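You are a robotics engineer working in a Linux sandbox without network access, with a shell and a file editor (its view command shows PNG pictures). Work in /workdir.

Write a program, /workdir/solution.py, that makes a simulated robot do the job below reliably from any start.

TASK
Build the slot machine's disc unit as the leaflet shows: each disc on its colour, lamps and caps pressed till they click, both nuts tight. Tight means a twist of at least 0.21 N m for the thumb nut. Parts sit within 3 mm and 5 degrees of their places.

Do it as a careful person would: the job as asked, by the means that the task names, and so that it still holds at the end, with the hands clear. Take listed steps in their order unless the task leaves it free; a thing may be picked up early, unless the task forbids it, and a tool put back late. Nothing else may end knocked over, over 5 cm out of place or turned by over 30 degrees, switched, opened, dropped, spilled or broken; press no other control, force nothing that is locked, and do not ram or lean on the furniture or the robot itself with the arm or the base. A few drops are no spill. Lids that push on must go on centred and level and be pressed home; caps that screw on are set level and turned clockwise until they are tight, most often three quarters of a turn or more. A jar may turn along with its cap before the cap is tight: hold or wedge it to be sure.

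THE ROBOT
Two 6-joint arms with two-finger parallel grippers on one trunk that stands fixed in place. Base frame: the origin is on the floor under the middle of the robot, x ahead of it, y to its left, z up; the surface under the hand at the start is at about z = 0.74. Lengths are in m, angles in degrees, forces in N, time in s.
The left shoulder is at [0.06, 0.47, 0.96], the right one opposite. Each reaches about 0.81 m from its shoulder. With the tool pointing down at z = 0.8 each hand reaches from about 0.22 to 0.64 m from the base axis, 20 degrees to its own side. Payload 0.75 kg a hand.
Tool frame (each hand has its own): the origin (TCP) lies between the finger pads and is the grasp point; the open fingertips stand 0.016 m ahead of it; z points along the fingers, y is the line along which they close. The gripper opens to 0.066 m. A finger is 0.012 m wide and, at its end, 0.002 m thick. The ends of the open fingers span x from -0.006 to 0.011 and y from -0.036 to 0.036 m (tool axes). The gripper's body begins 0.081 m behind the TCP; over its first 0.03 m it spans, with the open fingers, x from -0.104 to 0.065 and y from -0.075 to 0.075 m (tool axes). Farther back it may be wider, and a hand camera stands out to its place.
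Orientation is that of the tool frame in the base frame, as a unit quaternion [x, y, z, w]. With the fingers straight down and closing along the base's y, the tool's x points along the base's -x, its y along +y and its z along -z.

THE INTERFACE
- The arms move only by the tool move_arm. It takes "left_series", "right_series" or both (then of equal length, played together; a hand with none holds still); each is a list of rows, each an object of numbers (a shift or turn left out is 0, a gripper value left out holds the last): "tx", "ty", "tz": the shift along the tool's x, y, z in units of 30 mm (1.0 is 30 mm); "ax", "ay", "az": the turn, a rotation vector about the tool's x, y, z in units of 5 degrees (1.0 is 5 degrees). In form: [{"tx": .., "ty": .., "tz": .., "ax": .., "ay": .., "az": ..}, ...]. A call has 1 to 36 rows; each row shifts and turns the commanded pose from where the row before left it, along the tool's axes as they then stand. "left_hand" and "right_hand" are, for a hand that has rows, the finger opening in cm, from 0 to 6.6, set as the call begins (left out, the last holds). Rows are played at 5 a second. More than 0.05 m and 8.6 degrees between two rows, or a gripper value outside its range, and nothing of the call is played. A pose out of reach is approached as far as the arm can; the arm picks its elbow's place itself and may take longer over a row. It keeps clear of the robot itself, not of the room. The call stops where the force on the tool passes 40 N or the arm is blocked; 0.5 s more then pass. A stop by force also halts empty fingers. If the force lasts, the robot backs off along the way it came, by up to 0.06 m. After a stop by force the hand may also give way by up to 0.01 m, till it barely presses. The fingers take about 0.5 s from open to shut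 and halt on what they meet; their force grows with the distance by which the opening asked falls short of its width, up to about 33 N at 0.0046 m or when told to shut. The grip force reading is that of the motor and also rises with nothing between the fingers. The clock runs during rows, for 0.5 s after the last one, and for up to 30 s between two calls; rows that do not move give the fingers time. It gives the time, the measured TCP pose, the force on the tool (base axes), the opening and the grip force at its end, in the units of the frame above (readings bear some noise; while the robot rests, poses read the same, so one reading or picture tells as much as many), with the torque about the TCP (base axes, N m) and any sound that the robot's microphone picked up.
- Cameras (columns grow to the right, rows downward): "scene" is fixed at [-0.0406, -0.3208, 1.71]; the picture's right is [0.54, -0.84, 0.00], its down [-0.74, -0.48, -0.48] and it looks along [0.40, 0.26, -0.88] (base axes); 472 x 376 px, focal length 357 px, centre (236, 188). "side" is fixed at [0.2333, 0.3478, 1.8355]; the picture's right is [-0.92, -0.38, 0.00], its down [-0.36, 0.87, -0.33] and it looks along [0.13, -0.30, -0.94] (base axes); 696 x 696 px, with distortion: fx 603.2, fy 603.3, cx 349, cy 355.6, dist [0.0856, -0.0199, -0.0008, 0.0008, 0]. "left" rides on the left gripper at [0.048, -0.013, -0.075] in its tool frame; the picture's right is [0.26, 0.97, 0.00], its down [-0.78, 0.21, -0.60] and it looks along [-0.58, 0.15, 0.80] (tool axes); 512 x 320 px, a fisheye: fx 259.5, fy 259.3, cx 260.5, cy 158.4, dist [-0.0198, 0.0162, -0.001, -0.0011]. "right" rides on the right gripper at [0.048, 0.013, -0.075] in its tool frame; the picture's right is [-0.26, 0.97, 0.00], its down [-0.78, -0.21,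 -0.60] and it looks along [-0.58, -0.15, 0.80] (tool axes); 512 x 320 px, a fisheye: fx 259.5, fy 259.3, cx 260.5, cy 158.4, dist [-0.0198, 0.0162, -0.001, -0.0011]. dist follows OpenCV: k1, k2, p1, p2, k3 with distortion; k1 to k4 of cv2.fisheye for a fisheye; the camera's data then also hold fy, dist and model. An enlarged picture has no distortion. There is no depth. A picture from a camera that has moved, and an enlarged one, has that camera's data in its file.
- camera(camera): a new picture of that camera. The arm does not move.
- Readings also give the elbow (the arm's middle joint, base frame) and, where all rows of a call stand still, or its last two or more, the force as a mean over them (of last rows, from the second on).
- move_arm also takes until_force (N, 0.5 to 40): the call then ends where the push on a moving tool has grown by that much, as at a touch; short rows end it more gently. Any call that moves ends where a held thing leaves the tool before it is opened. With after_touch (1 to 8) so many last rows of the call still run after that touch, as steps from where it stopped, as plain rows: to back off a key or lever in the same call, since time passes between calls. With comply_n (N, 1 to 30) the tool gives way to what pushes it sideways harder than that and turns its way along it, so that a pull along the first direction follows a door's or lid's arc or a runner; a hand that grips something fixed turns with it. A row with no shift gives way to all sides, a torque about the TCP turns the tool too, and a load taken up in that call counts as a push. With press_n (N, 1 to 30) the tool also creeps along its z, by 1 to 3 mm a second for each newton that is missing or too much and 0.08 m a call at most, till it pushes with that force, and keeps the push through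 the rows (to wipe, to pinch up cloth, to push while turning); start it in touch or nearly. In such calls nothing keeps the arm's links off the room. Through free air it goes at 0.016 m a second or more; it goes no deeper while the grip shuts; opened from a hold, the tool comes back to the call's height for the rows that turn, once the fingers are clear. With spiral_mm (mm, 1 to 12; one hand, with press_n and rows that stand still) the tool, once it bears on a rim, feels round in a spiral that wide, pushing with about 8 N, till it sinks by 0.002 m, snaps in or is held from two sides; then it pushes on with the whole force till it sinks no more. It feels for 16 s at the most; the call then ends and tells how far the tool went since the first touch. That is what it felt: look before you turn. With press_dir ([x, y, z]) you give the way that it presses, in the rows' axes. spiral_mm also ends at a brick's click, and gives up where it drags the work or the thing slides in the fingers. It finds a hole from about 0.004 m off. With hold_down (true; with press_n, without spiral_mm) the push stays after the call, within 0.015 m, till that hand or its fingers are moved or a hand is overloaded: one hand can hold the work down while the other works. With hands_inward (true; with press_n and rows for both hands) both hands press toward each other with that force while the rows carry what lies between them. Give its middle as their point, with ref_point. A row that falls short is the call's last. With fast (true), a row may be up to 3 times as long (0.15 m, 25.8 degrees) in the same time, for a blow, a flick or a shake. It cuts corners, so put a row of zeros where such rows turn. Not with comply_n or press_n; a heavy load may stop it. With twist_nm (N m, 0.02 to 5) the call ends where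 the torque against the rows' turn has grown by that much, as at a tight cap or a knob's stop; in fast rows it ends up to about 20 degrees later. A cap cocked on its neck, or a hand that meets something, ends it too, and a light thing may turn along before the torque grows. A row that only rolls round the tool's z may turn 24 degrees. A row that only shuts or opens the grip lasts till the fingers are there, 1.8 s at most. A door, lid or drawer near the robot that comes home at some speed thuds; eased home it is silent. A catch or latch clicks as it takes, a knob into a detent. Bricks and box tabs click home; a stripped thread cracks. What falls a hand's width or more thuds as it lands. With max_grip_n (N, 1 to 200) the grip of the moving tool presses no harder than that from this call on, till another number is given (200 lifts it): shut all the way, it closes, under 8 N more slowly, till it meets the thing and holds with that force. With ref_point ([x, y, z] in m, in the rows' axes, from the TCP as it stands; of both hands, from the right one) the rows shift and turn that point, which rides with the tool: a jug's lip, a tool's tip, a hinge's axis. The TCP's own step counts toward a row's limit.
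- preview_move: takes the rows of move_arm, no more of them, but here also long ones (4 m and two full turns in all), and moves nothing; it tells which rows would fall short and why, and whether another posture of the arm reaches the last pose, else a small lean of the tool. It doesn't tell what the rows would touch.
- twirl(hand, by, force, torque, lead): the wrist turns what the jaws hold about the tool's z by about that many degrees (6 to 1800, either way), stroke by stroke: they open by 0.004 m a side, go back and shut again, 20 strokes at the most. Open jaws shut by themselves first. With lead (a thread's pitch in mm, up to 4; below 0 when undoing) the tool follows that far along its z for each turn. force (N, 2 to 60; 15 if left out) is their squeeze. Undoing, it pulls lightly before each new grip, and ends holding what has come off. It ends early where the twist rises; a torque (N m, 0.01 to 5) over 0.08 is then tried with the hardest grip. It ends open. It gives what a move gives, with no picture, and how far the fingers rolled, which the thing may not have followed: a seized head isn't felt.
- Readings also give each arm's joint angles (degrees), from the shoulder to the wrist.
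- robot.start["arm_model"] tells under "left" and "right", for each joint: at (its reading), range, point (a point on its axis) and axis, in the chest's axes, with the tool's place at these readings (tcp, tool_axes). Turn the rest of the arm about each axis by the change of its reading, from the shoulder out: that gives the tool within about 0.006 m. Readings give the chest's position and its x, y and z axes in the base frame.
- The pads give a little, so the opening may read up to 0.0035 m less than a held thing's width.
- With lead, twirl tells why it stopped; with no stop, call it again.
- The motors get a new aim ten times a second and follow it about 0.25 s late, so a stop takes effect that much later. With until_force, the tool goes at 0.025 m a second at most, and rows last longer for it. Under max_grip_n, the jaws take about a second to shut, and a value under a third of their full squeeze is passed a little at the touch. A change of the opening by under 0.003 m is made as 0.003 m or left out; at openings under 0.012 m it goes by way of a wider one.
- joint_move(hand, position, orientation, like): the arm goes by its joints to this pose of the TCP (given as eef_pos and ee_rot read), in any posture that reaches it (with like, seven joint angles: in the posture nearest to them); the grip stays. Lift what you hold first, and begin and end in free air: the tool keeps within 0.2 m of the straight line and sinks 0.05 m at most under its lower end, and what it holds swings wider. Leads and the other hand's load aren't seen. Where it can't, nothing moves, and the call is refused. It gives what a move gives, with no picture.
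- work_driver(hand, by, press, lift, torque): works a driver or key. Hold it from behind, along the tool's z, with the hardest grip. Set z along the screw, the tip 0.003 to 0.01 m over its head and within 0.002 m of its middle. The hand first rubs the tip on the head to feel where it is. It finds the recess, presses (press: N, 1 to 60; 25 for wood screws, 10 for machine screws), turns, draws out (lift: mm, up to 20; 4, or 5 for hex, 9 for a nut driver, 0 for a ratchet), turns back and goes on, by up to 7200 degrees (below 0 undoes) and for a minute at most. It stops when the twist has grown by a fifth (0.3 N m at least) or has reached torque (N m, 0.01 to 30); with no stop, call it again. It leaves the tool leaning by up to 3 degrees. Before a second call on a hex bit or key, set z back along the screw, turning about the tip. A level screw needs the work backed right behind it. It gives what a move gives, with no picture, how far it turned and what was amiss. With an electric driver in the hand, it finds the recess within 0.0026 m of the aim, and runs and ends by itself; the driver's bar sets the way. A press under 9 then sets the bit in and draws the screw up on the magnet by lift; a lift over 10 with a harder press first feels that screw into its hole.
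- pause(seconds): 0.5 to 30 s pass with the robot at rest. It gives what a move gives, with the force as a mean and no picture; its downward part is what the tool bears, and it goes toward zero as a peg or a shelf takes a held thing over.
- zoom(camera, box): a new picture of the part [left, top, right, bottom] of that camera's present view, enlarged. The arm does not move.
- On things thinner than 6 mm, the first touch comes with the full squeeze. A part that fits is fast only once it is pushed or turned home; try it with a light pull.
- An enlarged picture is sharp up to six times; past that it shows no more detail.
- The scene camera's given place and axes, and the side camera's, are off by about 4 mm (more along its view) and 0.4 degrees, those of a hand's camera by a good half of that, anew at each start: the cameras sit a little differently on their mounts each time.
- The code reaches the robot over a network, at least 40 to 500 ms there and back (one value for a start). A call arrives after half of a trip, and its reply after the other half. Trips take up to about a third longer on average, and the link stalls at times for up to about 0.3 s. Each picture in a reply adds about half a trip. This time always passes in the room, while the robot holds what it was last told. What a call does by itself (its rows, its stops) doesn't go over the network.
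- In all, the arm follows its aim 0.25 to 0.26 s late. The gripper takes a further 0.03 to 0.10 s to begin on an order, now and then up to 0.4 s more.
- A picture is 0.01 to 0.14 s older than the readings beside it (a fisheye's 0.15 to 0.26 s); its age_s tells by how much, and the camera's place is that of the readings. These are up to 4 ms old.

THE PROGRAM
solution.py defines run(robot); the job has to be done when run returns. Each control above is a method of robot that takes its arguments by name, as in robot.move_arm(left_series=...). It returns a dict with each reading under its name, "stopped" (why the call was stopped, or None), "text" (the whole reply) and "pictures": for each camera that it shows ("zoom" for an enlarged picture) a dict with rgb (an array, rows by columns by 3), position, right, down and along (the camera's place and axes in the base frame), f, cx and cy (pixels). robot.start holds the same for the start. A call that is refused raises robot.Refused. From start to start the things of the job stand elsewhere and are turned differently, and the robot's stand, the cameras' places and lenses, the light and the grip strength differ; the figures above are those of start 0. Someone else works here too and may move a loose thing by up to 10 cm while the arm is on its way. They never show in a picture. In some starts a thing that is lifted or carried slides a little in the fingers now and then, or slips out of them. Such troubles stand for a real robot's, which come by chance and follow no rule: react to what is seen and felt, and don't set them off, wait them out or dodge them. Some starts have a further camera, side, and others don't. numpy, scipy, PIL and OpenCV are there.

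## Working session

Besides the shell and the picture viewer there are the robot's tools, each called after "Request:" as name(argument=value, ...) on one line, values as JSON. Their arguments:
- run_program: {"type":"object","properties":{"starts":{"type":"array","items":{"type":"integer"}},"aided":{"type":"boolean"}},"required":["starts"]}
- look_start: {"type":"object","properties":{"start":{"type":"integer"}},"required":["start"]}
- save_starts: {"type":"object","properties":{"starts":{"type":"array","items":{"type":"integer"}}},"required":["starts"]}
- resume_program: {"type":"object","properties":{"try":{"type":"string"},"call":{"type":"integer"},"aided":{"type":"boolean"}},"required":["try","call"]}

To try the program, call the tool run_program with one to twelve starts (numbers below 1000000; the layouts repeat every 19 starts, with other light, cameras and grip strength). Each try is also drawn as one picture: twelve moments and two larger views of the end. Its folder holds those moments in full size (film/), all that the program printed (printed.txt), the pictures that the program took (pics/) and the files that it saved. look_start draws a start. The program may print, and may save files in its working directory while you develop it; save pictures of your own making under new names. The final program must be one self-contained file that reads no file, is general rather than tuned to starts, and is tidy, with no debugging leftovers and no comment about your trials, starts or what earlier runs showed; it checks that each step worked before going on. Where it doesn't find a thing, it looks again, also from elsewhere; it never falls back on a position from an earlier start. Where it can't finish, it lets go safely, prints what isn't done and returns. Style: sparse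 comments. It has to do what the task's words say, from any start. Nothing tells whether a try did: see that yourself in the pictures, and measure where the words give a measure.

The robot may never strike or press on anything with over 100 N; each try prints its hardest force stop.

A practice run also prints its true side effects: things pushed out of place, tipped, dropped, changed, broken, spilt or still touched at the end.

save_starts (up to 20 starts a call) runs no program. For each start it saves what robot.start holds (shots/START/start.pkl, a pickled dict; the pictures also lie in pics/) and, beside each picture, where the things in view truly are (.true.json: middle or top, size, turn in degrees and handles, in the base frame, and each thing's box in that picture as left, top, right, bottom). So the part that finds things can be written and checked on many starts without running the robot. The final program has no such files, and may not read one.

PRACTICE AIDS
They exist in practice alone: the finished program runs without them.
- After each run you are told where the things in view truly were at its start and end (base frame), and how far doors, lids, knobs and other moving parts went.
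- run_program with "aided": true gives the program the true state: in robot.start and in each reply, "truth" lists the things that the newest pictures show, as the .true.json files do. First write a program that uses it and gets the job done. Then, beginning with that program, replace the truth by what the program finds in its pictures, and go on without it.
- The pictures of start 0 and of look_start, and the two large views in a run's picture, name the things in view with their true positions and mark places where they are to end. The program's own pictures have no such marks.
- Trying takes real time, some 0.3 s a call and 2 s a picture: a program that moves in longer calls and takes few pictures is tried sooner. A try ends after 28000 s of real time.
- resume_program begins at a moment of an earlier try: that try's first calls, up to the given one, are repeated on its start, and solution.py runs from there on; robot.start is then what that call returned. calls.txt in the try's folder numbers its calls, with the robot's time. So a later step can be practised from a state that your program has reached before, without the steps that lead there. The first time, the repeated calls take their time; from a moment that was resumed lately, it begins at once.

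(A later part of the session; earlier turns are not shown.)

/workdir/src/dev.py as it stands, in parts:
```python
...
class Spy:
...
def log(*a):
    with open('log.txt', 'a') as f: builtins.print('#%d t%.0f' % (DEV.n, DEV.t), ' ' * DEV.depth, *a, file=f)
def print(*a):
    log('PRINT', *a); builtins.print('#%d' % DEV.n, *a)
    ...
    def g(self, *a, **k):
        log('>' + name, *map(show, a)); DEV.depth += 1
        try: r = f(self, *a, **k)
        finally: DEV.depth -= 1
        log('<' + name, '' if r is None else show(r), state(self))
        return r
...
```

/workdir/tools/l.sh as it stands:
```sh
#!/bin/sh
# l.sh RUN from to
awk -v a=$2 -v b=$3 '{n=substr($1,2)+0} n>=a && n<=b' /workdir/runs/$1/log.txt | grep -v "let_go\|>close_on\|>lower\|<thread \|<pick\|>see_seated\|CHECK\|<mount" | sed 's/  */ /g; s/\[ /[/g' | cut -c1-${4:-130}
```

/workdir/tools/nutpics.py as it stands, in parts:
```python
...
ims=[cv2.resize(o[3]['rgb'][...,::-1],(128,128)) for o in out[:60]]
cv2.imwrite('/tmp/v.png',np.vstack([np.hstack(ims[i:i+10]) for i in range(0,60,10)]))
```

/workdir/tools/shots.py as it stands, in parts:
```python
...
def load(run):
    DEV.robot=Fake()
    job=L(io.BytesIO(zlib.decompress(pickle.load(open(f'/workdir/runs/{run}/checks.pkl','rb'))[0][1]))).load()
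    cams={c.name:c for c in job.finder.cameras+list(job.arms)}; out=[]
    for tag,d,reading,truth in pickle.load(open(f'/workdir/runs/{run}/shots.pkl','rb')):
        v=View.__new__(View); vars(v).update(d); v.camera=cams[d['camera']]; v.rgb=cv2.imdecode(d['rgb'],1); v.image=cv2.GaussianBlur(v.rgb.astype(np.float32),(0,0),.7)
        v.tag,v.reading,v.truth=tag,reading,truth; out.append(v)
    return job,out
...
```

Request:
run_program(starts=[1000,1001,1002,1003,1004,1005,1006,1007,1008,1009,1010,1011])

```text
start 1000: the program ran to its end; ended at 1189 s after 766 calls; force stops 0; side effects: none; picture: runs/033_start1000/film.png
truly, at the start (base frame, m): disc chassis middle [0.418, -0.034, 0.781], turned -94.0 degrees; fruit disc middle [0.524, 0.477, 0.755], turned 134.0 degrees; fruit disc middle [0.456, 0.339, 0.755], turned -5.0 degrees; fruit disc middle [0.679, 0.269, 0.755], turned -81.0 degrees; window bar middle [0.261, 0.011, 0.757], turned -106.0 degrees; spacer middle [0.275, -0.321, 0.758], turned -103.0 degrees; spacer middle [0.252, -0.422, 0.758], turned -103.0 degrees; lamp middle [0.373, -0.343, 0.753], turned -103.0 degrees; hub cap middle [0.324, -0.332, 0.752], turned -103.0 degrees; lamp middle [0.361, -0.394, 0.753], turned -103.0 degrees; hub cap middle [0.312, -0.383, 0.752], turned -103.0 degrees; lamp middle [0.349, -0.444, 0.753], turned -103.0 degrees; hub cap middle [0.301, -0.433, 0.752], turned -103.0 degrees; thumb nut middle [0.227, -0.309, 0.751], turned -103.0 degrees; thumb nut middle [0.203, -0.411, 0.751], turned -103.0 degrees; wooden rest middle [0.261, 0.011, 0.747], turned -106.0 degrees
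truly, at the end (base frame, m): disc chassis middle [0.417, -0.034, 0.781], turned -94.0 degrees; fruit disc middle [0.429, 0.075, 0.798], turned 86.0 degrees; fruit disc middle [0.42, -0.034, 0.798], turned -78.0 degrees; fruit disc middle [0.412, -0.144, 0.798], turned -153.0 degrees; window bar middle [0.386, -0.031, 0.804], turned -94.0 degrees; spacer middle [0.4, 0.153, 0.787], turned -60.0 degrees; spacer middle [0.372, -0.217, 0.787], turned -73.0 degrees; lamp middle [0.394, 0.078, 0.783], turned -133.0 degrees; hub cap middle [0.428, 0.075, 0.822], turned -135.0 degrees; lamp middle [0.386, -0.032, 0.783], turned -93.0 degrees; hub cap middle [0.42, -0.034, 0.822], turned -162.0 degrees; lamp middle [0.378, -0.142, 0.783], turned -93.0 degrees; hub cap middle [0.412, -0.144, 0.822], turned -70.0 degrees; thumb nut middle [0.4, 0.153, 0.814], turned -9.0 degrees; thumb nut middle [0.372, -0.216, 0.814], turned -57.0 degrees; parts tray middle [0.288, -0.377, 0.746], turned -103.0 degrees
#155 Trouble: the green disc is not where it was
#630 Trouble: the nut has slipped
#766 The disc unit is built.

start 1001: the program ran to its end; ended at 1203 s after 861 calls; force stops 0; side effects: none; picture: runs/033_start1001/film.png
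truly, at the start (base frame, m): disc chassis middle [0.493, -0.036, 0.781], turned -91.0 degrees; fruit disc middle [0.59, 0.46, 0.755], turned -60.0 degrees; fruit disc middle [0.519, 0.298, 0.755], turned -155.0 degrees; fruit disc middle [0.691, 0.246, 0.755], turned -71.0 degrees; window bar middle [0.337, -0.01, 0.757], turned -95.0 degrees; spacer middle [0.331, -0.325, 0.758], turned -101.0 degrees; spacer middle [0.311, -0.427, 0.758], turned -101.0 degrees; lamp middle [0.429, -0.345, 0.753], turned -101.0 degrees; hub cap middle [0.38, -0.335, 0.752], turned -101.0 degrees; lamp middle [0.419, -0.396, 0.753], turned -101.0 degrees; hub cap middle [0.37, -0.386, 0.752], turned -101.0 degrees; lamp middle [0.409, -0.447, 0.753], turned -101.0 degrees; hub cap middle [0.36, -0.437, 0.752], turned -101.0 degrees; thumb nut middle [0.282, -0.315, 0.751], turned -101.0 degrees; thumb nut middle [0.262, -0.417, 0.751], turned -101.0 degrees; wooden rest middle [0.337, -0.01, 0.747], turned -95.0 degrees
truly, at the end (base frame, m): disc chassis middle [0.487, -0.036, 0.781], turned -91.0 degrees; fruit disc middle [0.492, 0.074, 0.798], turned -102.0 degrees; fruit disc middle [0.491, -0.036, 0.798], turned -138.0 degrees; fruit disc middle [0.489, -0.146, 0.798], turned -164.0 degrees; window bar middle [0.457, -0.035, 0.804], turned -91.0 degrees; spacer middle [0.459, 0.15, 0.787], turned -74.0 degrees; spacer middle [0.454, -0.22, 0.787], turned -80.0 degrees; lamp middle [0.456, -0.035, 0.783], turned -28.0 degrees; hub cap middle [0.49, -0.036, 0.822], turned -20.0 degrees; lamp middle [0.455, -0.145, 0.783], turned -89.0 degrees; hub cap middle [0.492, 0.074, 0.822], turned -18.0 degrees; lamp middle [0.458, 0.075, 0.783], turned -8.0 degrees; hub cap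 middle [0.489, -0.146, 0.822], turned -72.0 degrees; thumb nut middle [0.459, 0.15, 0.814], turned -146.0 degrees; thumb nut middle [0.454, -0.22, 0.814], turned -63.0 degrees; parts tray middle [0.345, -0.381, 0.746], turned -101.0 degrees
#861 The disc unit is built.

start 1002: the program ran to its end; ended at 1157 s after 783 calls; force stops 0; side effects: none; picture: runs/033_start1002/film.png
truly, at the start (base frame, m): disc chassis middle [0.361, 0.062, 0.781], turned -84.0 degrees; fruit disc middle [0.426, 0.504, 0.755], turned 99.0 degrees; fruit disc middle [0.25, 0.411, 0.755], turned 24.0 degrees; fruit disc middle [0.514, 0.38, 0.755], turned 6.0 degrees; window bar middle [0.22, 0.116, 0.757], turned -90.0 degrees; spacer middle [0.36, -0.283, 0.758], turned -50.0 degrees; spacer middle [0.427, -0.363, 0.758], turned -50.0 degrees; lamp middle [0.437, -0.219, 0.753], turned -50.0 degrees; hub cap middle [0.399, -0.251, 0.752], turned -50.0 degrees; lamp middle [0.471, -0.259, 0.753], turned -50.0 degrees; hub cap middle [0.432, -0.291, 0.752], turned -50.0 degrees; lamp middle [0.504, -0.299, 0.753], turned -50.0 degrees; hub cap middle [0.465, -0.331, 0.752], turned -50.0 degrees; thumb nut middle [0.322, -0.315, 0.751], turned -50.0 degrees; thumb nut middle [0.389, -0.395, 0.751], turned -50.0 degrees; wooden rest middle [0.22, 0.116, 0.747], turned -90.0 degrees
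truly, at the end (base frame, m): disc chassis middle [0.36, 0.062, 0.781], turned -84.0 degrees; fruit disc middle [0.351, 0.172, 0.798], turned 49.0 degrees; fruit disc middle [0.363, 0.062, 0.798], turned -57.0 degrees; fruit disc middle [0.374, -0.047, 0.798], turned 5.0 degrees; window bar middle [0.329, 0.059, 0.804], turned -84.0 degrees; spacer middle [0.348, -0.125, 0.787], turned -47.0 degrees; spacer middle [0.31, 0.242, 0.787], turned 4.0 degrees; lamp middle [0.34, -0.051, 0.783], turned -42.0 degrees; hub cap middle [0.374, -0.047, 0.822], turned -28.0 degrees; lamp middle [0.318, 0.168, 0.783], turned 36.0 degrees; hub cap middle [0.351, 0.171, 0.822], turned 36.0 degrees; lamp middle [0.329, 0.058, 0.783], turned 21.0 degrees; hub cap middle [0.363, 0.062, 0.822], turned 35.0 degrees; thumb nut middle [0.348, -0.126, 0.814], turned -6.0 degrees; thumb nut middle [0.31, 0.242, 0.814], turned -50.0 degrees; parts tray middle [0.413, -0.307, 0.746], turned -50.0 degrees
#783 The disc unit is built.

start 1003: the program ran to its end; ended at 1242 s after 802 calls; force stops 0; side effects: none; picture: runs/033_start1003/film.png
truly, at the start (base frame, m): disc chassis middle [0.402, -0.066, 0.781], turned -98.0 degrees; fruit disc middle [0.587, 0.323, 0.755], turned 78.0 degrees; fruit disc middle [0.401, 0.237, 0.755], turned -71.0 degrees; fruit disc middle [0.612, 0.183, 0.755], turned 88.0 degrees; window bar middle [0.251, -0.039, 0.757], turned -102.0 degrees; spacer middle [0.249, -0.323, 0.758], turned -92.0 degrees; spacer middle [0.246, -0.427, 0.758], turned -92.0 degrees; lamp middle [0.349, -0.326, 0.753], turned -92.0 degrees; hub cap middle [0.299, -0.324, 0.752], turned -92.0 degrees; lamp middle [0.347, -0.378, 0.753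], turned -92.0 degrees; hub cap middle [0.297, -0.376, 0.752], turned -92.0 degrees; lamp middle [0.346, -0.429, 0.753], turned -92.0 degrees; hub cap middle [0.296, -0.428, 0.752], turned -92.0 degrees; thumb nut middle [0.199, -0.321, 0.751], turned -92.0 degrees; thumb nut middle [0.196, -0.425, 0.751], turned -92.0 degrees; wooden rest middle [0.251, -0.039, 0.747], turned -102.0 degrees
truly, at the end (base frame, m): disc chassis middle [0.401, -0.066, 0.781], turned -98.0 degrees; fruit disc middle [0.419, 0.043, 0.798], turned 47.0 degrees; fruit disc middle [0.404, -0.066, 0.798], turned -34.0 degrees; fruit disc middle [0.389, -0.175, 0.798], turned 97.0 degrees; window bar middle [0.371, -0.061, 0.804], turned -98.0 degrees; spacer middle [0.395, 0.121, 0.787], turned -143.0 degrees; spacer middle [0.346, -0.245, 0.787], turned -68.0 degrees; lamp middle [0.385, 0.047, 0.783], turned -135.0 degrees; hub cap middle [0.419, 0.043, 0.822], turned -144.0 degrees; lamp middle [0.37, -0.062, 0.783], turned -88.0 degrees; hub cap middle [0.404, -0.066, 0.822], turned -64.0 degrees; lamp middle [0.356, -0.171, 0.783], turned -85.0 degrees; hub cap middle [0.389, -0.175, 0.822], turned -61.0 degrees; thumb nut middle [0.395, 0.122, 0.814], turned -16.0 degrees; thumb nut middle [0.346, -0.245, 0.814], turned -32.0 degrees; parts tray middle [0.272, -0.375, 0.746], turned -92.0 degrees
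#802 The disc unit is built.

start 1004: the program ran to its end; ended at 1469 s after 985 calls; force stops 0; side effects: none; picture: runs/033_start1004/film.png
truly, at the start (base frame, m): disc chassis middle [0.465, 0.082, 0.781], turned -90.0 degrees; fruit disc middle [0.346, 0.513, 0.755], turned -114.0 degrees; fruit disc middle [0.383, 0.371, 0.755], turned -37.0 degrees; fruit disc middle [0.602, 0.443, 0.755], turned 76.0 degrees; window bar middle [0.315, 0.078, 0.757], turned -92.0 degrees; spacer middle [0.41, -0.214, 0.758], turned -109.0 degrees; spacer middle [0.377, -0.313, 0.758], turned -109.0 degrees; lamp middle [0.505, -0.246, 0.753], turned -109.0 degrees; hub cap middle [0.457, -0.23, 0.752], turned -109.0 degrees; lamp middle [0.488, -0.295, 0.753], turned -109.0 degrees; hub cap middle [0.441, -0.28, 0.752], turned -109.0 degrees; lamp middle [0.472, -0.345, 0.753], turned -109.0 degrees; hub cap middle [0.424, -0.329, 0.752], turned -109.0 degrees; thumb nut middle [0.363, -0.198, 0.751], turned -109.0 degrees; thumb nut middle [0.33, -0.297, 0.751], turned -109.0 degrees; parts tray middle [0.417, -0.272, 0.746], turned -109.0 degrees
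truly, at the end (base frame, m): disc chassis middle [0.462, 0.083, 0.781], turned -89.0 degrees; fruit disc middle [0.463, 0.193, 0.798], turned -156.0 degrees; fruit disc middle [0.465, 0.083, 0.798], turned -64.0 degrees; fruit disc middle [0.467, -0.027, 0.798], turned 74.0 degrees; window bar middle [0.431, 0.083, 0.804], turned -89.0 degrees; spacer middle [0.426, 0.267, 0.787], turned -61.0 degrees; spacer middle [0.435, -0.103, 0.787], turned -85.0 degrees; lamp middle [0.431, 0.082, 0.783], turned -121.0 degrees; hub cap middle [0.467, -0.027, 0.822], turned -137.0 degrees; lamp middle [0.428, 0.192, 0.783], turned -28.0 degrees; hub cap middle [0.462, 0.193, 0.822], turned -46.0 degrees; lamp middle [0.433, -0.028, 0.783], turned -66.0 degrees; hub cap middle [0.465, 0.083, 0.822], turned -120.0 degrees; thumb nut middle [0.426, 0.267, 0.814], turned -97.0 degrees; thumb nut middle [0.435, -0.103, 0.814], turned -72.0 degrees; parts tray middle [0.417, -0.272, 0.746], turned -109.0 degrees
#985 The disc unit is built.

start 1005: the program ran to its end; ended at 1245 s after 806 calls; force stops 0; side effects: none; picture: runs/033_start1005/film.png
truly, at the start (base frame, m): disc chassis middle [0.424, 0.022, 0.781], turned -100.0 degrees; fruit disc middle [0.37, 0.465, 0.755], turned 151.0 degrees; fruit disc middle [0.34, 0.318, 0.755], turned 108.0 degrees; fruit disc middle [0.529, 0.387, 0.755], turned 113.0 degrees; window bar middle [0.243, 0.04, 0.757], turned -90.0 degrees; spacer middle [0.349, -0.272, 0.758], turned -102.0 degrees; spacer middle [0.327, -0.374, 0.758], turned -102.0 degrees; lamp middle [0.447, -0.293, 0.753], turned -102.0 degrees; hub cap middle [0.398, -0.282, 0.752], turned -102.0 degrees; lamp middle [0.436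, -0.344, 0.753], turned -102.0 degrees; hub cap middle [0.387, -0.333, 0.752], turned -102.0 degrees; lamp middle [0.425, -0.395, 0.753], turned -102.0 degrees; hub cap middle [0.376, -0.384, 0.752], turned -102.0 degrees; thumb nut middle [0.3, -0.262, 0.751], turned -102.0 degrees; thumb nut middle [0.278, -0.363, 0.751], turned -102.0 degrees; parts tray middle [0.363, -0.328, 0.746], turned -102.0 degrees
truly, at the end (base frame, m): disc chassis middle [0.422, 0.022, 0.781], turned -99.0 degrees; fruit disc middle [0.442, 0.13, 0.798], turned 119.0 degrees; fruit disc middle [0.425, 0.022, 0.798], turned 150.0 degrees; fruit disc middle [0.408, -0.087, 0.798], turned 110.0 degrees; window bar middle [0.392, 0.028, 0.804], turned -99.0 degrees; spacer middle [0.421, 0.209, 0.787], turned -35.0 degrees; spacer middle [0.362, -0.156, 0.787], turned -81.0 degrees; lamp middle [0.392, 0.027, 0.783], turned -130.0 degrees; hub cap middle [0.425, 0.022, 0.822], turned -137.0 degrees; lamp middle [0.374, -0.082, 0.783], turned -83.0 degrees; hub cap middle [0.443, 0.13, 0.822], turned -96.0 degrees; lamp middle [0.409, 0.136, 0.783], turned -97.0 degrees; hub cap middle [0.408, -0.087, 0.822], turned -69.0 degrees; thumb nut middle [0.421, 0.21, 0.814], turned -28.0 degrees; thumb nut middle [0.362, -0.156, 0.814], turned -59.0 degrees; parts tray middle [0.363, -0.328, 0.746], turned -102.0 degrees
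#806 The disc unit is built.

start 1006: the program ran to its end; ended at 1442 s after 913 calls; force stops 0; side effects: none; picture: runs/033_start1006/film.png
truly, at the start (base frame, m): disc chassis middle [0.522, 0.049, 0.781], turned -108.0 degrees; fruit disc middle [0.494, 0.525, 0.755], turned -17.0 degrees; fruit disc middle [0.411, 0.373, 0.755], turned -71.0 degrees; fruit disc middle [0.578, 0.372, 0.755], turned -79.0 degrees; window bar middle [0.352, 0.076, 0.757], turned -100.0 degrees; spacer middle [0.344, -0.223, 0.758], turned -96.0 degrees; spacer middle [0.332, -0.327, 0.758], turned -96.0 degrees; lamp middle [0.443, -0.234, 0.753], turned -96.0 degrees; hub cap middle [0.393, -0.229, 0.752], turned -96.0 degrees; lamp middle [0.437, -0.286, 0.753], turned -96.0 degrees; hub cap middle [0.388, -0.281, 0.752], turned -96.0 degrees; lamp middle [0.432, -0.338, 0.753], turned -96.0 degrees; hub cap middle [0.382, -0.332, 0.752], turned -96.0 degrees; thumb nut middle [0.294, -0.218, 0.751], turned -96.0 degrees; thumb nut middle [0.283, -0.321, 0.751], turned -96.0 degrees; wooden rest middle [0.352, 0.076, 0.747], turned -100.0 degrees
truly, at the end (base frame, m): disc chassis middle [0.52, 0.049, 0.781], turned -108.0 degrees; fruit disc middle [0.557, 0.153, 0.798], turned -101.0 degrees; fruit disc middle [0.524, 0.048, 0.798], turned -157.0 degrees; fruit disc middle [0.49, -0.057, 0.798], turned -74.0 degrees; window bar middle [0.491, 0.059, 0.804], turned -108.0 degrees; spacer middle [0.434, -0.117, 0.787], turned -94.0 degrees; lamp middle [0.457, -0.046, 0.783], turned -96.0 degrees; hub cap middle [0.557, 0.153, 0.822], turned -46.0 degrees; lamp middle [0.491, 0.059, 0.783], turned -118.0 degrees; hub cap middle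 [0.49, -0.056, 0.822], turned -22.0 degrees; lamp middle [0.524, 0.163, 0.783], turned -30.0 degrees; hub cap middle [0.523, 0.048, 0.822], turned -116.0 degrees; thumb nut middle [0.547, 0.235, 0.814], turned 26.0 degrees; thumb nut middle [0.435, -0.117, 0.814], turned -64.0 degrees; parts tray middle [0.363, -0.278, 0.746], turned -96.0 degrees; wooden rest middle [0.352, 0.076, 0.747], turned -100.0 degrees
#80 Trouble: the lamp is not where it was
#329 Trouble: the cap has slipped
#913 The disc unit is built.

start 1007: the program ran to its end; ended at 1493 s after 1038 calls; force stops 0; side effects: none; picture: runs/033_start1007/film.png
truly, at the start (base frame, m): disc chassis middle [0.503, -0.001, 0.781], turned 83.0 degrees; fruit disc middle [0.73, 0.376, 0.755], turned 157.0 degrees; fruit disc middle [0.429, 0.376, 0.755], turned 133.0 degrees; fruit disc middle [0.568, 0.274, 0.755], turned 166.0 degrees; window bar middle [0.34, 0.092, 0.757], turned -107.0 degrees; spacer middle [0.324, -0.281, 0.758], turned -114.0 degrees; spacer middle [0.282, -0.376, 0.758], turned -114.0 degrees; lamp middle [0.416, -0.322, 0.753], turned -114.0 degrees; hub cap middle [0.37, -0.301, 0.752], turned -114.0 degrees; lamp middle [0.395, -0.369, 0.753], turned -114.0 degrees; hub cap middle [0.349, -0.349, 0.752], turned -114.0 degrees; lamp middle [0.374, -0.417, 0.753], turned -114.0 degrees; hub cap middle [0.328, -0.396, 0.752], turned -114.0 degrees; thumb nut middle [0.279, -0.261, 0.751], turned -114.0 degrees; thumb nut middle [0.237, -0.356, 0.751], turned -114.0 degrees; parts tray middle [0.326, -0.339, 0.746], turned -114.0 degrees
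truly, at the end (base frame, m): disc chassis middle [0.502, -0.001, 0.781], turned 84.0 degrees; fruit disc middle [0.487, -0.109, 0.798], turned 81.0 degrees; fruit disc middle [0.499, 0.0, 0.798], turned 158.0 degrees; fruit disc middle [0.512, 0.109, 0.798], turned 148.0 degrees; window bar middle [0.533, -0.004, 0.804], turned -97.0 degrees; spacer middle [0.512, -0.188, 0.787], turned -118.0 degrees; spacer middle [0.554, 0.18, 0.787], turned -42.0 degrees; lamp middle [0.52, -0.113, 0.783], turned -99.0 degrees; hub cap middle [0.487, -0.11, 0.822], turned -106.0 degrees; lamp middle [0.545, 0.105, 0.783], turned -12.0 degrees; hub cap middle [0.499, 0.0, 0.822], turned -30.0 degrees; lamp middle [0.533, -0.004, 0.783], turned -4.0 degrees; hub cap middle [0.511, 0.109, 0.822], turned -43.0 degrees; thumb nut middle [0.512, -0.188, 0.814], turned -102.0 degrees; thumb nut middle [0.554, 0.18, 0.814], turned -144.0 degrees; parts tray middle [0.326, -0.339, 0.746], turned -114.0 degrees
#1038 The disc unit is built.

start 1008: the program ran to its end; ended at 1246 s after 868 calls; force stops 0; side effects: none; picture: runs/033_start1008/film.png
truly, at the start (base frame, m): disc chassis middle [0.459, 0.101, 0.781], turned -85.0 degrees; fruit disc middle [0.387, 0.534, 0.755], turned -45.0 degrees; fruit disc middle [0.452, 0.385, 0.755], turned -171.0 degrees; fruit disc middle [0.669, 0.403, 0.755], turned 39.0 degrees; window bar middle [0.295, 0.173, 0.757], turned -77.0 degrees; spacer middle [0.515, -0.178, 0.758], turned -95.0 degrees; spacer middle [0.506, -0.281, 0.758], turned -95.0 degrees; lamp middle [0.614, -0.186, 0.753], turned -95.0 degrees; hub cap middle [0.564, -0.182, 0.752], turned -95.0 degrees; lamp middle [0.61, -0.237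, 0.753], turned -95.0 degrees; hub cap middle [0.56, -0.234, 0.752], turned -95.0 degrees; lamp middle [0.606, -0.289, 0.753], turned -95.0 degrees; hub cap middle [0.556, -0.285, 0.752], turned -95.0 degrees; thumb nut middle [0.465, -0.174, 0.751], turned -95.0 degrees; thumb nut middle [0.456, -0.278, 0.751], turned -95.0 degrees; wooden rest middle [0.295, 0.173, 0.747], turned -77.0 degrees
truly, at the end (base frame, m): disc chassis middle [0.458, 0.101, 0.781], turned -85.0 degrees; fruit disc middle [0.451, 0.211, 0.798], turned -90.0 degrees; fruit disc middle [0.461, 0.101, 0.798], turned 159.0 degrees; fruit disc middle [0.471, -0.008, 0.798], turned -3.0 degrees; window bar middle [0.427, 0.099, 0.804], turned -85.0 degrees; spacer middle [0.443, -0.086, 0.787], turned -93.0 degrees; spacer middle [0.411, 0.283, 0.787], turned -24.0 degrees; lamp middle [0.427, 0.098, 0.783], turned -35.0 degrees; hub cap middle [0.471, -0.008, 0.822], turned -62.0 degrees; lamp middle [0.437, -0.011, 0.783], turned -67.0 degrees; hub cap middle [0.461, 0.101, 0.822], turned -20.0 degrees; lamp middle [0.418, 0.208, 0.783], turned -15.0 degrees; hub cap middle [0.452, 0.211, 0.822], turned -28.0 degrees; thumb nut middle [0.411, 0.283, 0.814], turned -19.0 degrees; thumb nut middle [0.443, -0.086, 0.814], turned -53.0 degrees; wooden rest middle [0.295, 0.173, 0.747], turned -77.0 degrees
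#868 The disc unit is built.

start 1009: the program ran to its end; ended at 1376 s after 956 calls; force stops 0; side effects: none; picture: runs/033_start1009/film.png
truly, at the start (base frame, m): disc chassis middle [0.461, 0.061, 0.781], turned -97.0 degrees; fruit disc middle [0.323, 0.527, 0.755], turned 84.0 degrees; fruit disc middle [0.285, 0.358, 0.755], turned -8.0 degrees; fruit disc middle [0.533, 0.414, 0.755], turned 68.0 degrees; window bar middle [0.257, 0.019, 0.757], turned -75.0 degrees; spacer middle [0.476, -0.301, 0.758], turned -53.0 degrees; spacer middle [0.538, -0.384, 0.758], turned -53.0 degrees; lamp middle [0.556, -0.241, 0.753], turned -53.0 degrees; hub cap middle [0.516, -0.271, 0.752], turned -53.0 degrees; lamp middle [0.587, -0.283, 0.753], turned -53.0 degrees; hub cap middle [0.547, -0.313, 0.752], turned -53.0 degrees; lamp middle [0.618, -0.324, 0.753], turned -53.0 degrees; hub cap middle [0.578, -0.354, 0.752], turned -53.0 degrees; thumb nut middle [0.436, -0.331, 0.751], turned -53.0 degrees; thumb nut middle [0.498, -0.414, 0.751], turned -53.0 degrees; wooden rest middle [0.257, 0.019, 0.747], turned -75.0 degrees
truly, at the end (base frame, m): disc chassis middle [0.46, 0.061, 0.781], turned -97.0 degrees; fruit disc middle [0.476, 0.17, 0.798], turned 36.0 degrees; fruit disc middle [0.463, 0.061, 0.798], turned -105.0 degrees; fruit disc middle [0.449, -0.048, 0.798], turned -24.0 degrees; window bar middle [0.428, 0.066, 0.804], turned -97.0 degrees; spacer middle [0.452, 0.249, 0.787], turned 37.0 degrees; spacer middle [0.406, -0.118, 0.787], turned -33.0 degrees; lamp middle [0.443, 0.174, 0.783], turned 31.0 degrees; hub cap middle [0.477, 0.17, 0.822], turned 21.0 degrees; lamp middle [0.429, 0.065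, 0.783], turned 29.0 degrees; hub cap middle [0.449, -0.048, 0.822], turned -22.0 degrees; lamp middle [0.415, -0.044, 0.783], turned -31.0 degrees; hub cap middle [0.463, 0.061, 0.822], turned 31.0 degrees; thumb nut middle [0.406, -0.118, 0.814], turned -4.0 degrees; thumb nut middle [0.453, 0.249, 0.814], turned 60.0 degrees; parts tray middle [0.527, -0.328, 0.746], turned -53.0 degrees
#956 The disc unit is built.

start 1010: the program ran to its end; ended at 1418 s after 928 calls; force stops 0; side effects: none; picture: runs/033_start1010/film.png
truly, at the start (base frame, m): disc chassis middle [0.478, 0.107, 0.781], turned -110.0 degrees; fruit disc middle [0.564, 0.575, 0.755], turned -168.0 degrees; fruit disc middle [0.465, 0.412, 0.755], turned -60.0 degrees; fruit disc middle [0.708, 0.343, 0.755], turned -34.0 degrees; window bar middle [0.303, 0.116, 0.757], turned -101.0 degrees; spacer middle [0.312, -0.181, 0.758], turned -93.0 degrees; spacer middle [0.307, -0.285, 0.758], turned -93.0 degrees; lamp middle [0.412, -0.186, 0.753], turned -93.0 degrees; hub cap middle [0.362, -0.184, 0.752], turned -93.0 degrees; lamp middle [0.409, -0.238, 0.753], turned -93.0 degrees; hub cap middle [0.359, -0.235, 0.752], turned -93.0 degrees; lamp middle [0.407, -0.29, 0.753], turned -93.0 degrees; hub cap middle [0.357, -0.287, 0.752], turned -93.0 degrees; thumb nut middle [0.262, -0.179, 0.751], turned -93.0 degrees; thumb nut middle [0.257, -0.283, 0.751], turned -93.0 degrees; wooden rest middle [0.303, 0.116, 0.747], turned -101.0 degrees
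truly, at the end (base frame, m): disc chassis middle [0.477, 0.107, 0.781], turned -110.0 degrees; fruit disc middle [0.517, 0.21, 0.798], turned 150.0 degrees; fruit disc middle [0.481, 0.106, 0.798], turned -93.0 degrees; fruit disc middle [0.442, 0.003, 0.798], turned -104.0 degrees; window bar middle [0.448, 0.119, 0.804], turned -110.0 degrees; spacer middle [0.512, 0.292, 0.787], turned -103.0 degrees; spacer middle [0.385, -0.056, 0.787], turned -92.0 degrees; lamp middle [0.448, 0.118, 0.783], turned -119.0 degrees; hub cap middle [0.518, 0.21, 0.822], turned -36.0 degrees; lamp middle [0.411, 0.015, 0.783], turned -42.0 degrees; hub cap middle [0.443, 0.003, 0.822], turned -18.0 degrees; lamp middle [0.486, 0.221, 0.783], turned -18.0 degrees; hub cap middle [0.48, 0.106, 0.822], turned -111.0 degrees; thumb nut middle [0.512, 0.292, 0.814], turned -130.0 degrees; thumb nut middle [0.385, -0.056, 0.814], turned -74.0 degrees; parts tray middle [0.334, -0.234, 0.746], turned -93.0 degrees
#928 The disc unit is built.

start 1011: the program ran to its end; ended at 1174 s after 837 calls; force stops 0; side effects: none; picture: runs/033_start1011/film.png
truly, at the start (base frame, m): disc chassis middle [0.495, -0.019, 0.781], turned -96.0 degrees; fruit disc middle [0.425, 0.4, 0.755], turned -100.0 degrees; fruit disc middle [0.373, 0.257, 0.755], turned -66.0 degrees; fruit disc middle [0.616, 0.385, 0.755], turned -153.0 degrees; window bar middle [0.3, -0.04, 0.757], turned -101.0 degrees; spacer middle [0.406, -0.341, 0.758], turned -107.0 degrees; spacer middle [0.375, -0.441, 0.758], turned -107.0 degrees; lamp middle [0.501, -0.371, 0.753], turned -107.0 degrees; hub cap middle [0.453, -0.356, 0.752], turned -107.0 degrees; lamp middle [0.486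, -0.421, 0.753], turned -107.0 degrees; hub cap middle [0.438, -0.406, 0.752], turned -107.0 degrees; lamp middle [0.47, -0.471, 0.753], turned -107.0 degrees; hub cap middle [0.422, -0.456, 0.752], turned -107.0 degrees; thumb nut middle [0.358, -0.326, 0.751], turned -107.0 degrees; thumb nut middle [0.327, -0.426, 0.751], turned -107.0 degrees; wooden rest middle [0.3, -0.04, 0.747], turned -101.0 degrees
truly, at the end (base frame, m): disc chassis middle [0.491, -0.018, 0.781], turned -95.0 degrees; fruit disc middle [0.505, 0.091, 0.798], turned -64.0 degrees; fruit disc middle [0.495, -0.018, 0.798], turned -20.0 degrees; fruit disc middle [0.484, -0.128, 0.798], turned 130.0 degrees; window bar middle [0.461, -0.015, 0.804], turned -95.0 degrees; spacer middle [0.477, 0.169, 0.787], turned -36.0 degrees; spacer middle [0.443, -0.199, 0.787], turned -77.0 degrees; lamp middle [0.46, -0.015, 0.783], turned -33.0 degrees; hub cap middle [0.494, -0.019, 0.822], turned -16.0 degrees; lamp middle [0.471, 0.094, 0.783], turned -15.0 degrees; hub cap middle [0.505, 0.091, 0.822], turned -97.0 degrees; lamp middle [0.45, -0.125, 0.783], turned -88.0 degrees; hub cap middle [0.484, -0.128, 0.822], turned -72.0 degrees; thumb nut middle [0.478, 0.169, 0.814], turned 0.0 degrees; thumb nut middle [0.443, -0.2, 0.814], turned -57.0 degrees; parts tray middle [0.414, -0.398, 0.746], turned -107.0 degrees
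#153 Trouble: the lamp is not where it was
#837 The disc unit is built.
```

```bash
cd /workdir; ls runs/033_start1000/film; for d in runs/033_*; do echo -n "$(grep -c "'heard': 'snap" $d/log.txt) "; done; echo; grep -h -o "'heard': '[^']*'" runs/033_*/log.txt | sort | uniq -c; cat tools/nuts.py; python3 tools/nuts.py $(cd runs; ls -d 033_*) | cut -c1-170
```

```text
00_0s.png
01_41s.png
02_96s.png
03_136s.png
04_190s.png
05_292s.png
06_404s.png
07_622s.png
08_730s.png
09_862s.png
10_1062s.png
11_1189s.png
6 6 6 6 6 6 6 6 6 6 6 6 
     72 'heard': 'snap'
import sys,pickle,re,numpy as np
from scipy.spatial.transform import Rotation as R
for run in sys.argv[1:]:
    calls={n:(name,k,r) for n,name,k,r in pickle.load(open(f'/workdir/runs/{run}/calls.pkl','rb'))}
    a=None; print(run); tight=False; idle=[]
    for l in open(f'/workdir/runs/{run}/log.txt'):
        if not l.startswith('#'): continue
        n=int(l.split()[0][1:])
        if '>tighten' in l: tight=True; print(' idle',idle,'\n',l.strip()); idle=[]
        if '<tighten' in l or 'Trouble' in l: tight=False
        m=re.search(r'>(regrip|thread) (\w+)',l)
        if m: h=m[2]
        if '<regrip' in l: a=n
        if '>let_go' in l and a:
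            rs=[calls[i][2] for i in range(a,n+1) if i in calls]
            yaw=np.unwrap([np.arctan2(*R.from_quat(r[h+'_ee_rot']).as_matrix()[1::-1,0]) for r in rs])*57.3
            if tight: print('  g%.0f Fz%+.0f'%(rs[0][h+'_grasp_force'],np.mean([r[h+'_force'][2] for r in rs])),'turn %.0f:'%(yaw[0]-yaw[-1]),*['%.0f'%(r[h+'_moment'][2]*100) for r in rs])
            else: idle+=[round(r[h+'_moment'][2]*100) for r in rs[1:]]
            a=None
        if tight and 'NUTYAW' in l: print('     ',l.split('NUTYAW')[1].strip())
033_start1000
 idle [10, 9, 13, 13, 6, 14, 7, 13, 14, 5, 14, 9, 10, -17, 12] 
 #599 t870   >tighten left the nut at -185  0 1.05
  g31 Fz-0 turn 14: 1 20 21 35 41 48
 idle [5, 3, 9, 6, 15, 6, 12, 7, 14, 6, 4, 6, 6, -2, 8] 
 #752 t1167   >tighten right the nut at +185  0 1.05
  g32 Fz-0 turn 5: 6 47 45
033_start1001
 idle [16, 12, 13, 12, 11, 8, 11, 12, 10, 6, 11, 10, 16, -1, 1, -15, 12] 
 #672 t899   >tighten left the nut at -185  0 1.05
  g32 Fz+0 turn 8: 3 35 49 47
 idle [12, 9, 14, 13, 7, 15, 13, 16, 15, 14, 7, 14, 10, 18] 
 #806 t1143   >tighten right the nut at +185  0 1.05
  g32 Fz+0 turn 25: -3 23 18 11 27 32 41 43 43 40
  g32 Fz+0 turn 23: 3 19 11 19 37 43 46 38 34
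  g32 Fz-0 turn 8: 0 27 42 54
033_start1002
 idle [2, 5, -1, 4, 14, 14, 11, 5, 11, 8, 1, 9, 9, 11] 
 #607 t854   >tighten left the nut at -185  0 1.05
  g29 Fz-0 turn 25: 7 11 12 10 16 24 34 32 44 45
 idle [15, 14, 7, 8, 6, 12, 15, 4, 14, 8, 12, 7, 4, 12] 
 #747 t1113   >tighten right the nut at +185  0 1.05
  g28 Fz+0 turn 32: 2 17 8 13 19 17 25 26 25 22 18 30
  g29 Fz+0 turn 7: -1 31 43 42
033_start1003
 idle [9, 7, 10, 10, 7, 8, 8, 14, 5, 12, 9, 10, 13, 12] 
 #640 t938   >tighten left the nut at -185  0 1.05
  g25 Fz-0 turn 17: -3 19 26 31 33 41 45
 idle [13, 11, 11, 7, 10, 5, 9, 5, 16, 10, 14, 9, 14, 30] 
 #768 t1198   >tighten right the nut at +185  0 1.05
  g25 Fz+0 turn 14: -1 39 29 38 30 31
  g25 Fz-0 turn 20: -3 26 21 15 18 31 46 45
033_start1004
 idle [9, 14, 8, 5, 9, 11, 8, 4, 7, 8, 9, 9, 11, -2, 5] 
 #720 t1054   >tighten left the nut at -185  0 1.05
  g19 Fz+0 turn 17: 4 31 24 17 21 17 33
  g19 Fz+0 turn 23: -4 9 15 23 36 35 37 34 35
  g19 Fz-0 turn 17: 2 15 33 35 40 35 28
  g20 Fz+0 turn 18: 1 35 31 36 32 25 19
 idle [11, 13, 11, 14, 8, 16, 11, 11, 9, 12, 8, 10, 11, 16] 
 #910 t1378   >tighten right the nut at +185  0 1.05
  g19 Fz+0 turn 20: 1 15 21 30 40 33 30 27
  g18 Fz-0 turn 17: -3 33 35 30 31 24 23
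  g19 Fz+0 turn 18: 1 30 24 27 25 16 14
  g19 Fz+0 turn 32: 0 17 19 17 9 14 30 36 27 29 22 22
033_start1005
 idle [14, 9, 12, 14, 13, 10, 13, 13, 7, 10, 4, 8, 10, 23] 
 #645 t940   >tighten left the nut at -185  0 1.05
  g32 Fz-0 turn 17: 4 32 40 42 44 38 37
  g31 Fz-1 turn 5: 13 42 45
 idle [10, 8, 14, 8, 8, 13, 14, 10, 11, 16, 10, 15, 9, -24, 15] 
 #792 t1221   >tighten right the nut at +185  0 1.05
  g32 Fz+1 turn 4: 0 43 48
033_start1006
 idle [13, 15, 12, 12, 11, 14, 15, 8, 10, 13, 8, 10, 11, 13] 
 #755 t1147   >tighten left the nut at -185  0 1.05
  g32 Fz-0 turn 26: -2 13 15 20 27 25 30 36 44 50
 idle [7, 11, 15, 6, 10, 12, 15, 15, 11, 17, 11, 21, 8, -20, 2] 
 #893 t1413   >tighten right the nut at +185  0 1.05
  g32 Fz+0 turn 5: -3 42 49
033_start1007
 idle [15, 12, 10, 15, 17, 14, 15, 17, 11, 12, 15, 11] 
 #653 t949   >tighten right the nut at -185  0 1.05
  g26 Fz+0 turn 117: -4 11 7 10 12 15 15 19 18 7 11 14 9 11 10 17 9 15 12 11 13 12 12 16 11 11 14 9 14 13 11 11 11 15 13 17 8 11 15 11
  g24 Fz+1 turn 68: -1 10 14 11 14 12 9 10 13 14 16 13 10 17 15 12 21 20 26 36 41 46 40 39
  g25 Fz+0 turn 17: -1 29 30 25 12 17 20
  g25 Fz-0 turn 26: -1 22 23 21 34 36 43 34 31 32
  g25 Fz-0 turn 20: -2 19 31 44 37 36 36 33
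 idle [8, 13, 13, 8, 12, 12, 10, 12, 12, 10, 11, 10] 
 #937 t1377   >tighten left the nut at +185  0 1.05
  g26 Fz+1 turn 116: 5 12 7 9 6 12 10 14 13 8 13 10 6 10 12 10 11 14 11 10 6 12 10 7 14 10 13 8 10 14 9 10 11 11 8 10 12 11 9 13
  g25 Fz+2 turn 74: -3 8 10 12 9 10 10 12 11 8 10 12 12 9 12 4 14 11 14 17 22 28 34 39 42 33
  g26 Fz-0 turn 5: 0 44 45
033_start1008
 idle [12, 8, 9, 16, 10, 12, 11, 11, 6, 7, 17, 3, 12, 37] 
 #674 t934   >tighten left the nut at -185  0 1.05
  g26 Fz-0 turn 10: -3 28 34 45 44
 idle [11, 11, 7, 6, 12, 12, 14, 11, 9, 9, 7, 15, 12, 15] 
 #815 t1185   >tighten right the nut at +185  0 1.05
  g26 Fz+0 turn 17: 1 35 28 26 21 13 27
  g26 Fz-0 turn 23: -1 21 19 22 30 41 43 39 33
  g26 Fz+0 turn 11: -2 19 34 45 50
033_start1009
 idle [11, 5, 10, 6, 9, 8, 7, 7, 9, 11, 1, 11, 4, -27, 0] 
 #736 t1025   >tighten left the nut at -185  0 1.05
  g19 Fz+0 turn 23: -5 21 10 24 24 39 42 38 24
  g19 Fz-0 turn 11: 1 9 20 39 43
 idle [12, 12, 5, 14, 15, 11, 5, 12, 4, 8, 5, 12, 8, 20] 
 #886 t1297   >tighten right the nut at +185  0 1.05
  g19 Fz-0 turn 14: 11 41 43 39 37 33
  g20 Fz-0 turn 17: 7 28 35 30 28 25 23
  g20 Fz+0 turn 17: -2 27 25 20 19 16 30
  g20 Fz-0 turn 23: 7 21 18 23 32 32 31 32 29
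033_start1010
 idle [8, 4, 12, 6, 8, 12, 8, 9, 7, 13, 4, 4] 
 #668 t1010   >tighten left the nut at -185  0 1.05
  g23 Fz+0 turn 116: -9 8 10 10 14 12 10 14 9 12 6 10 9 15 11 9 13 7 7 9 13 8 8 10 9 10 12 11 12 11 12 16 10 9 11 12 10 5 9 9
  g23 Fz-0 turn 68: -3 8 10 10 13 10 12 12 9 13 13 12 11 12 13 13 12 9 14 18 27 31 39 42
 idle [15, 9, 12, 10, 9, 11, 10, 12, 10, 9, 9, 9, 13, 11] 
 #880 t1357   >tighten right the nut at +185  0 1.05
  g23 Fz-0 turn 56: -4 9 9 10 9 9 10 15 13 14 14 16 17 18 22 26 36 38 45 37
  g23 Fz+0 turn 20: -8 22 17 7 22 33 43 42
033_start1011
 idle [11, 9, 11, 13, 16, 14, 9, 11, 13, 13, 9, 7, 13, 5, 0, -28, 14] 
 #665 t888   >tighten left the nut at -185  0 1.05
  g31 Fz-0 turn 13: -3 13 32 40 46 52
 idle [16, 11, 16, 11, 15, 10, 13, 16, 16, 10, 15, 9, 10, 21, -13, 1] 
 #817 t1152   >tighten right the nut at +185  0 1.05
  g32 Fz+0 turn 23: -2 29 21 13 19 35 40 47 48
```

View /workdir/runs/033_start1006/film.png

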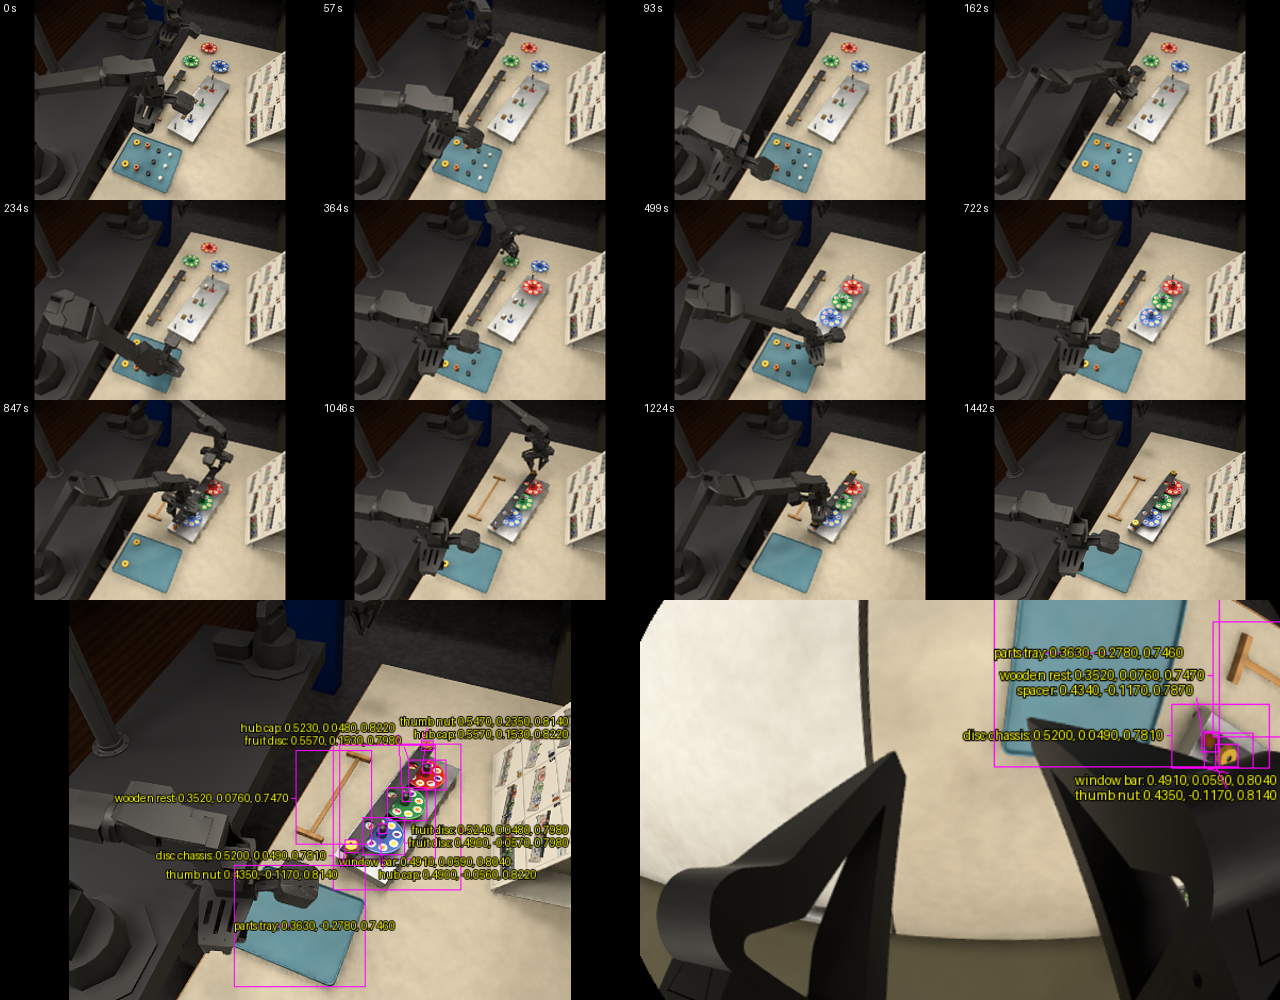

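```bash
cd /workdir && cat > tools/sheet.py <<'EOF'
"""first and last film frames side by side, cropped round the chassis"""
import sys,glob,cv2,numpy as np
rows=[]
for d in sorted(glob.glob(f'/workdir/runs/{sys.argv[1]}_*')):
    fs=sorted(glob.glob(d+'/film/*.png')); ims=[cv2.imread(f) for f in fs]
    early=np.max(ims[:4],0); last=ims[-1]
    h=cv2.cvtColor(last,cv2.COLOR_BGR2HSV); g=((h[...,0]>45)&(h[...,0]<85)&(h[...,1]>90)&(h[...,2]>50)).astype(np.float32)
    y,x=np.unravel_index(cv2.GaussianBlur(g,(0,0),8).argmax(),g.shape)
    crop=lambda im:cv2.resize(cv2.getRectSubPix(im,(100,110),(float(x),float(y))),(200,220),interpolation=cv2.INTER_CUBIC)
    t=np.hstack([crop(early),crop(last)]); cv2.putText(t,d[-4:],(2,14),0,.5,(255,0,255),2); rows.append(t)
while len(rows)%3: rows.append(rows[0]*0)
cv2.imwrite('/tmp/v.png',np.vstack([np.hstack(rows[i:i+3]) for i in range(0,len(rows),3)]))
EOF
python3 tools/sheet.py 033; python3 - <<'EOF'
import pickle,glob,re
for d in sorted(glob.glob('/workdir/runs/033_*')):
    calls={n:r for n,name,k,r in pickle.load(open(d+'/calls.pkl','rb'))}; out=[]
    for l in open(d+'/log.txt'):
        m=re.search(r'#(\d+).*>let_go (\w+)',l)
        if m: n,h=int(m[1]),m[2]
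        if '<tighten' in l: out.append([round(calls[i][h+'_moment'][2]*100) for i in (n,n+1,n+2)])
    print(d[-4:],out,end='; ')
EOF
for r in 033_start1000:630 033_start1006:329; do n=${r#*:}; echo; sh tools/l.sh ${r%:*} $((n-3)) $((n+14)) 110; done
```

```text
1000 [[48, -1, -1], [45, 6, 2]]; 1001 [[47, 16, -6], [54, -1, -1]]; 1002 [[45, 8, 1], [42, -3, -4]]; 1003 [[45, 4, 1], [45, -4, -2]]; 1004 [[19, 0, 1], [22, 4, 1]]; 1005 [[45, -1, -3], [48, 16, -3]]; 1006 [[50, 1, -1], [49, 2, -5]]; 1007 [[33, 3, 1], [45, 3, 1]]; 1008 [[44, -11, -6], [50, 1, -3]]; 1009 [[43, -6, -5], [29, 3, 2]]; 1010 [[42, 5, -1], [42, 1, -1]]; 1011 [[52, 15, -7], [48, 6, -5]]; 
#628 t912 <close_on r w26.4 g31 F[0.7 0.1 0. ] Mz-0.06 h-27.8
#629 t914 ODD move_arm {'stopped': 'stopped in row 4 (right hand): the held thing left the tool; the commanded
#630 t916 PRINT Trouble: the nut has slipped
#633 t922 >mount the nut at +185 
#636 t925 fit nut 0.75 n96 s0.2 [-0.2 -0.2 -0.1 -0.7 0.7 -0. ] 
#638 t930 fit nut 1.00 n131 s0.1 [0.1 -0.2 0.2 -0.5 -0.4 -0. ] 
#638 t930 >pick right nut -0.349
#638 t930 >grasp right nut T [3.5 0. 11.5] 0.009 0.018
#640 t937 fit nut 1.00 n138 s0.4 [-0.2 0.1 -0.2 0. 0.1 0. ] 
#643 t940 approach 1 True [0.1 0.1 -0.6]

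#328 t472 approach 1 True [-0.3 -0.5 0. ]
#329 t472 fit cap 0.59 n55 s0.6 [-0.4 0. 0.5 0.3 -0.1 0. ] 
#329 t472 fit cap 0.60 n56 s0.2 [-0.4 0. 0.5 0.3 -0.1 -0. ] 
#329 t472 PRINT Trouble: the cap has slipped
#330 t474 >set_down right [451.7 -258.8 743.4]
#332 t478 fit cap 0.97 n66 s0.5 [-0.2 0.2 -0.1 0.4 -0. 0. ] 
#335 t481 approach 1 True [0.6 -0.4 0.4]
#336 t481 fit cap 0.90 n81 s0.4 [-0.2 0.1 -0.1 0.2 0.2 0. ] 
#340 t487 <set_down 
#341 t491 >mount the cap at -110 
#341 t491 >pick right cap 0.0873
#341 t491 >grasp right cap T [3.5 0. 11.5] 0.0095 0.018
#343 t498 fit cap 0.99 n146 s1.1 [1.4 -0.4 0.4 0. -0.1 0. ] 
```

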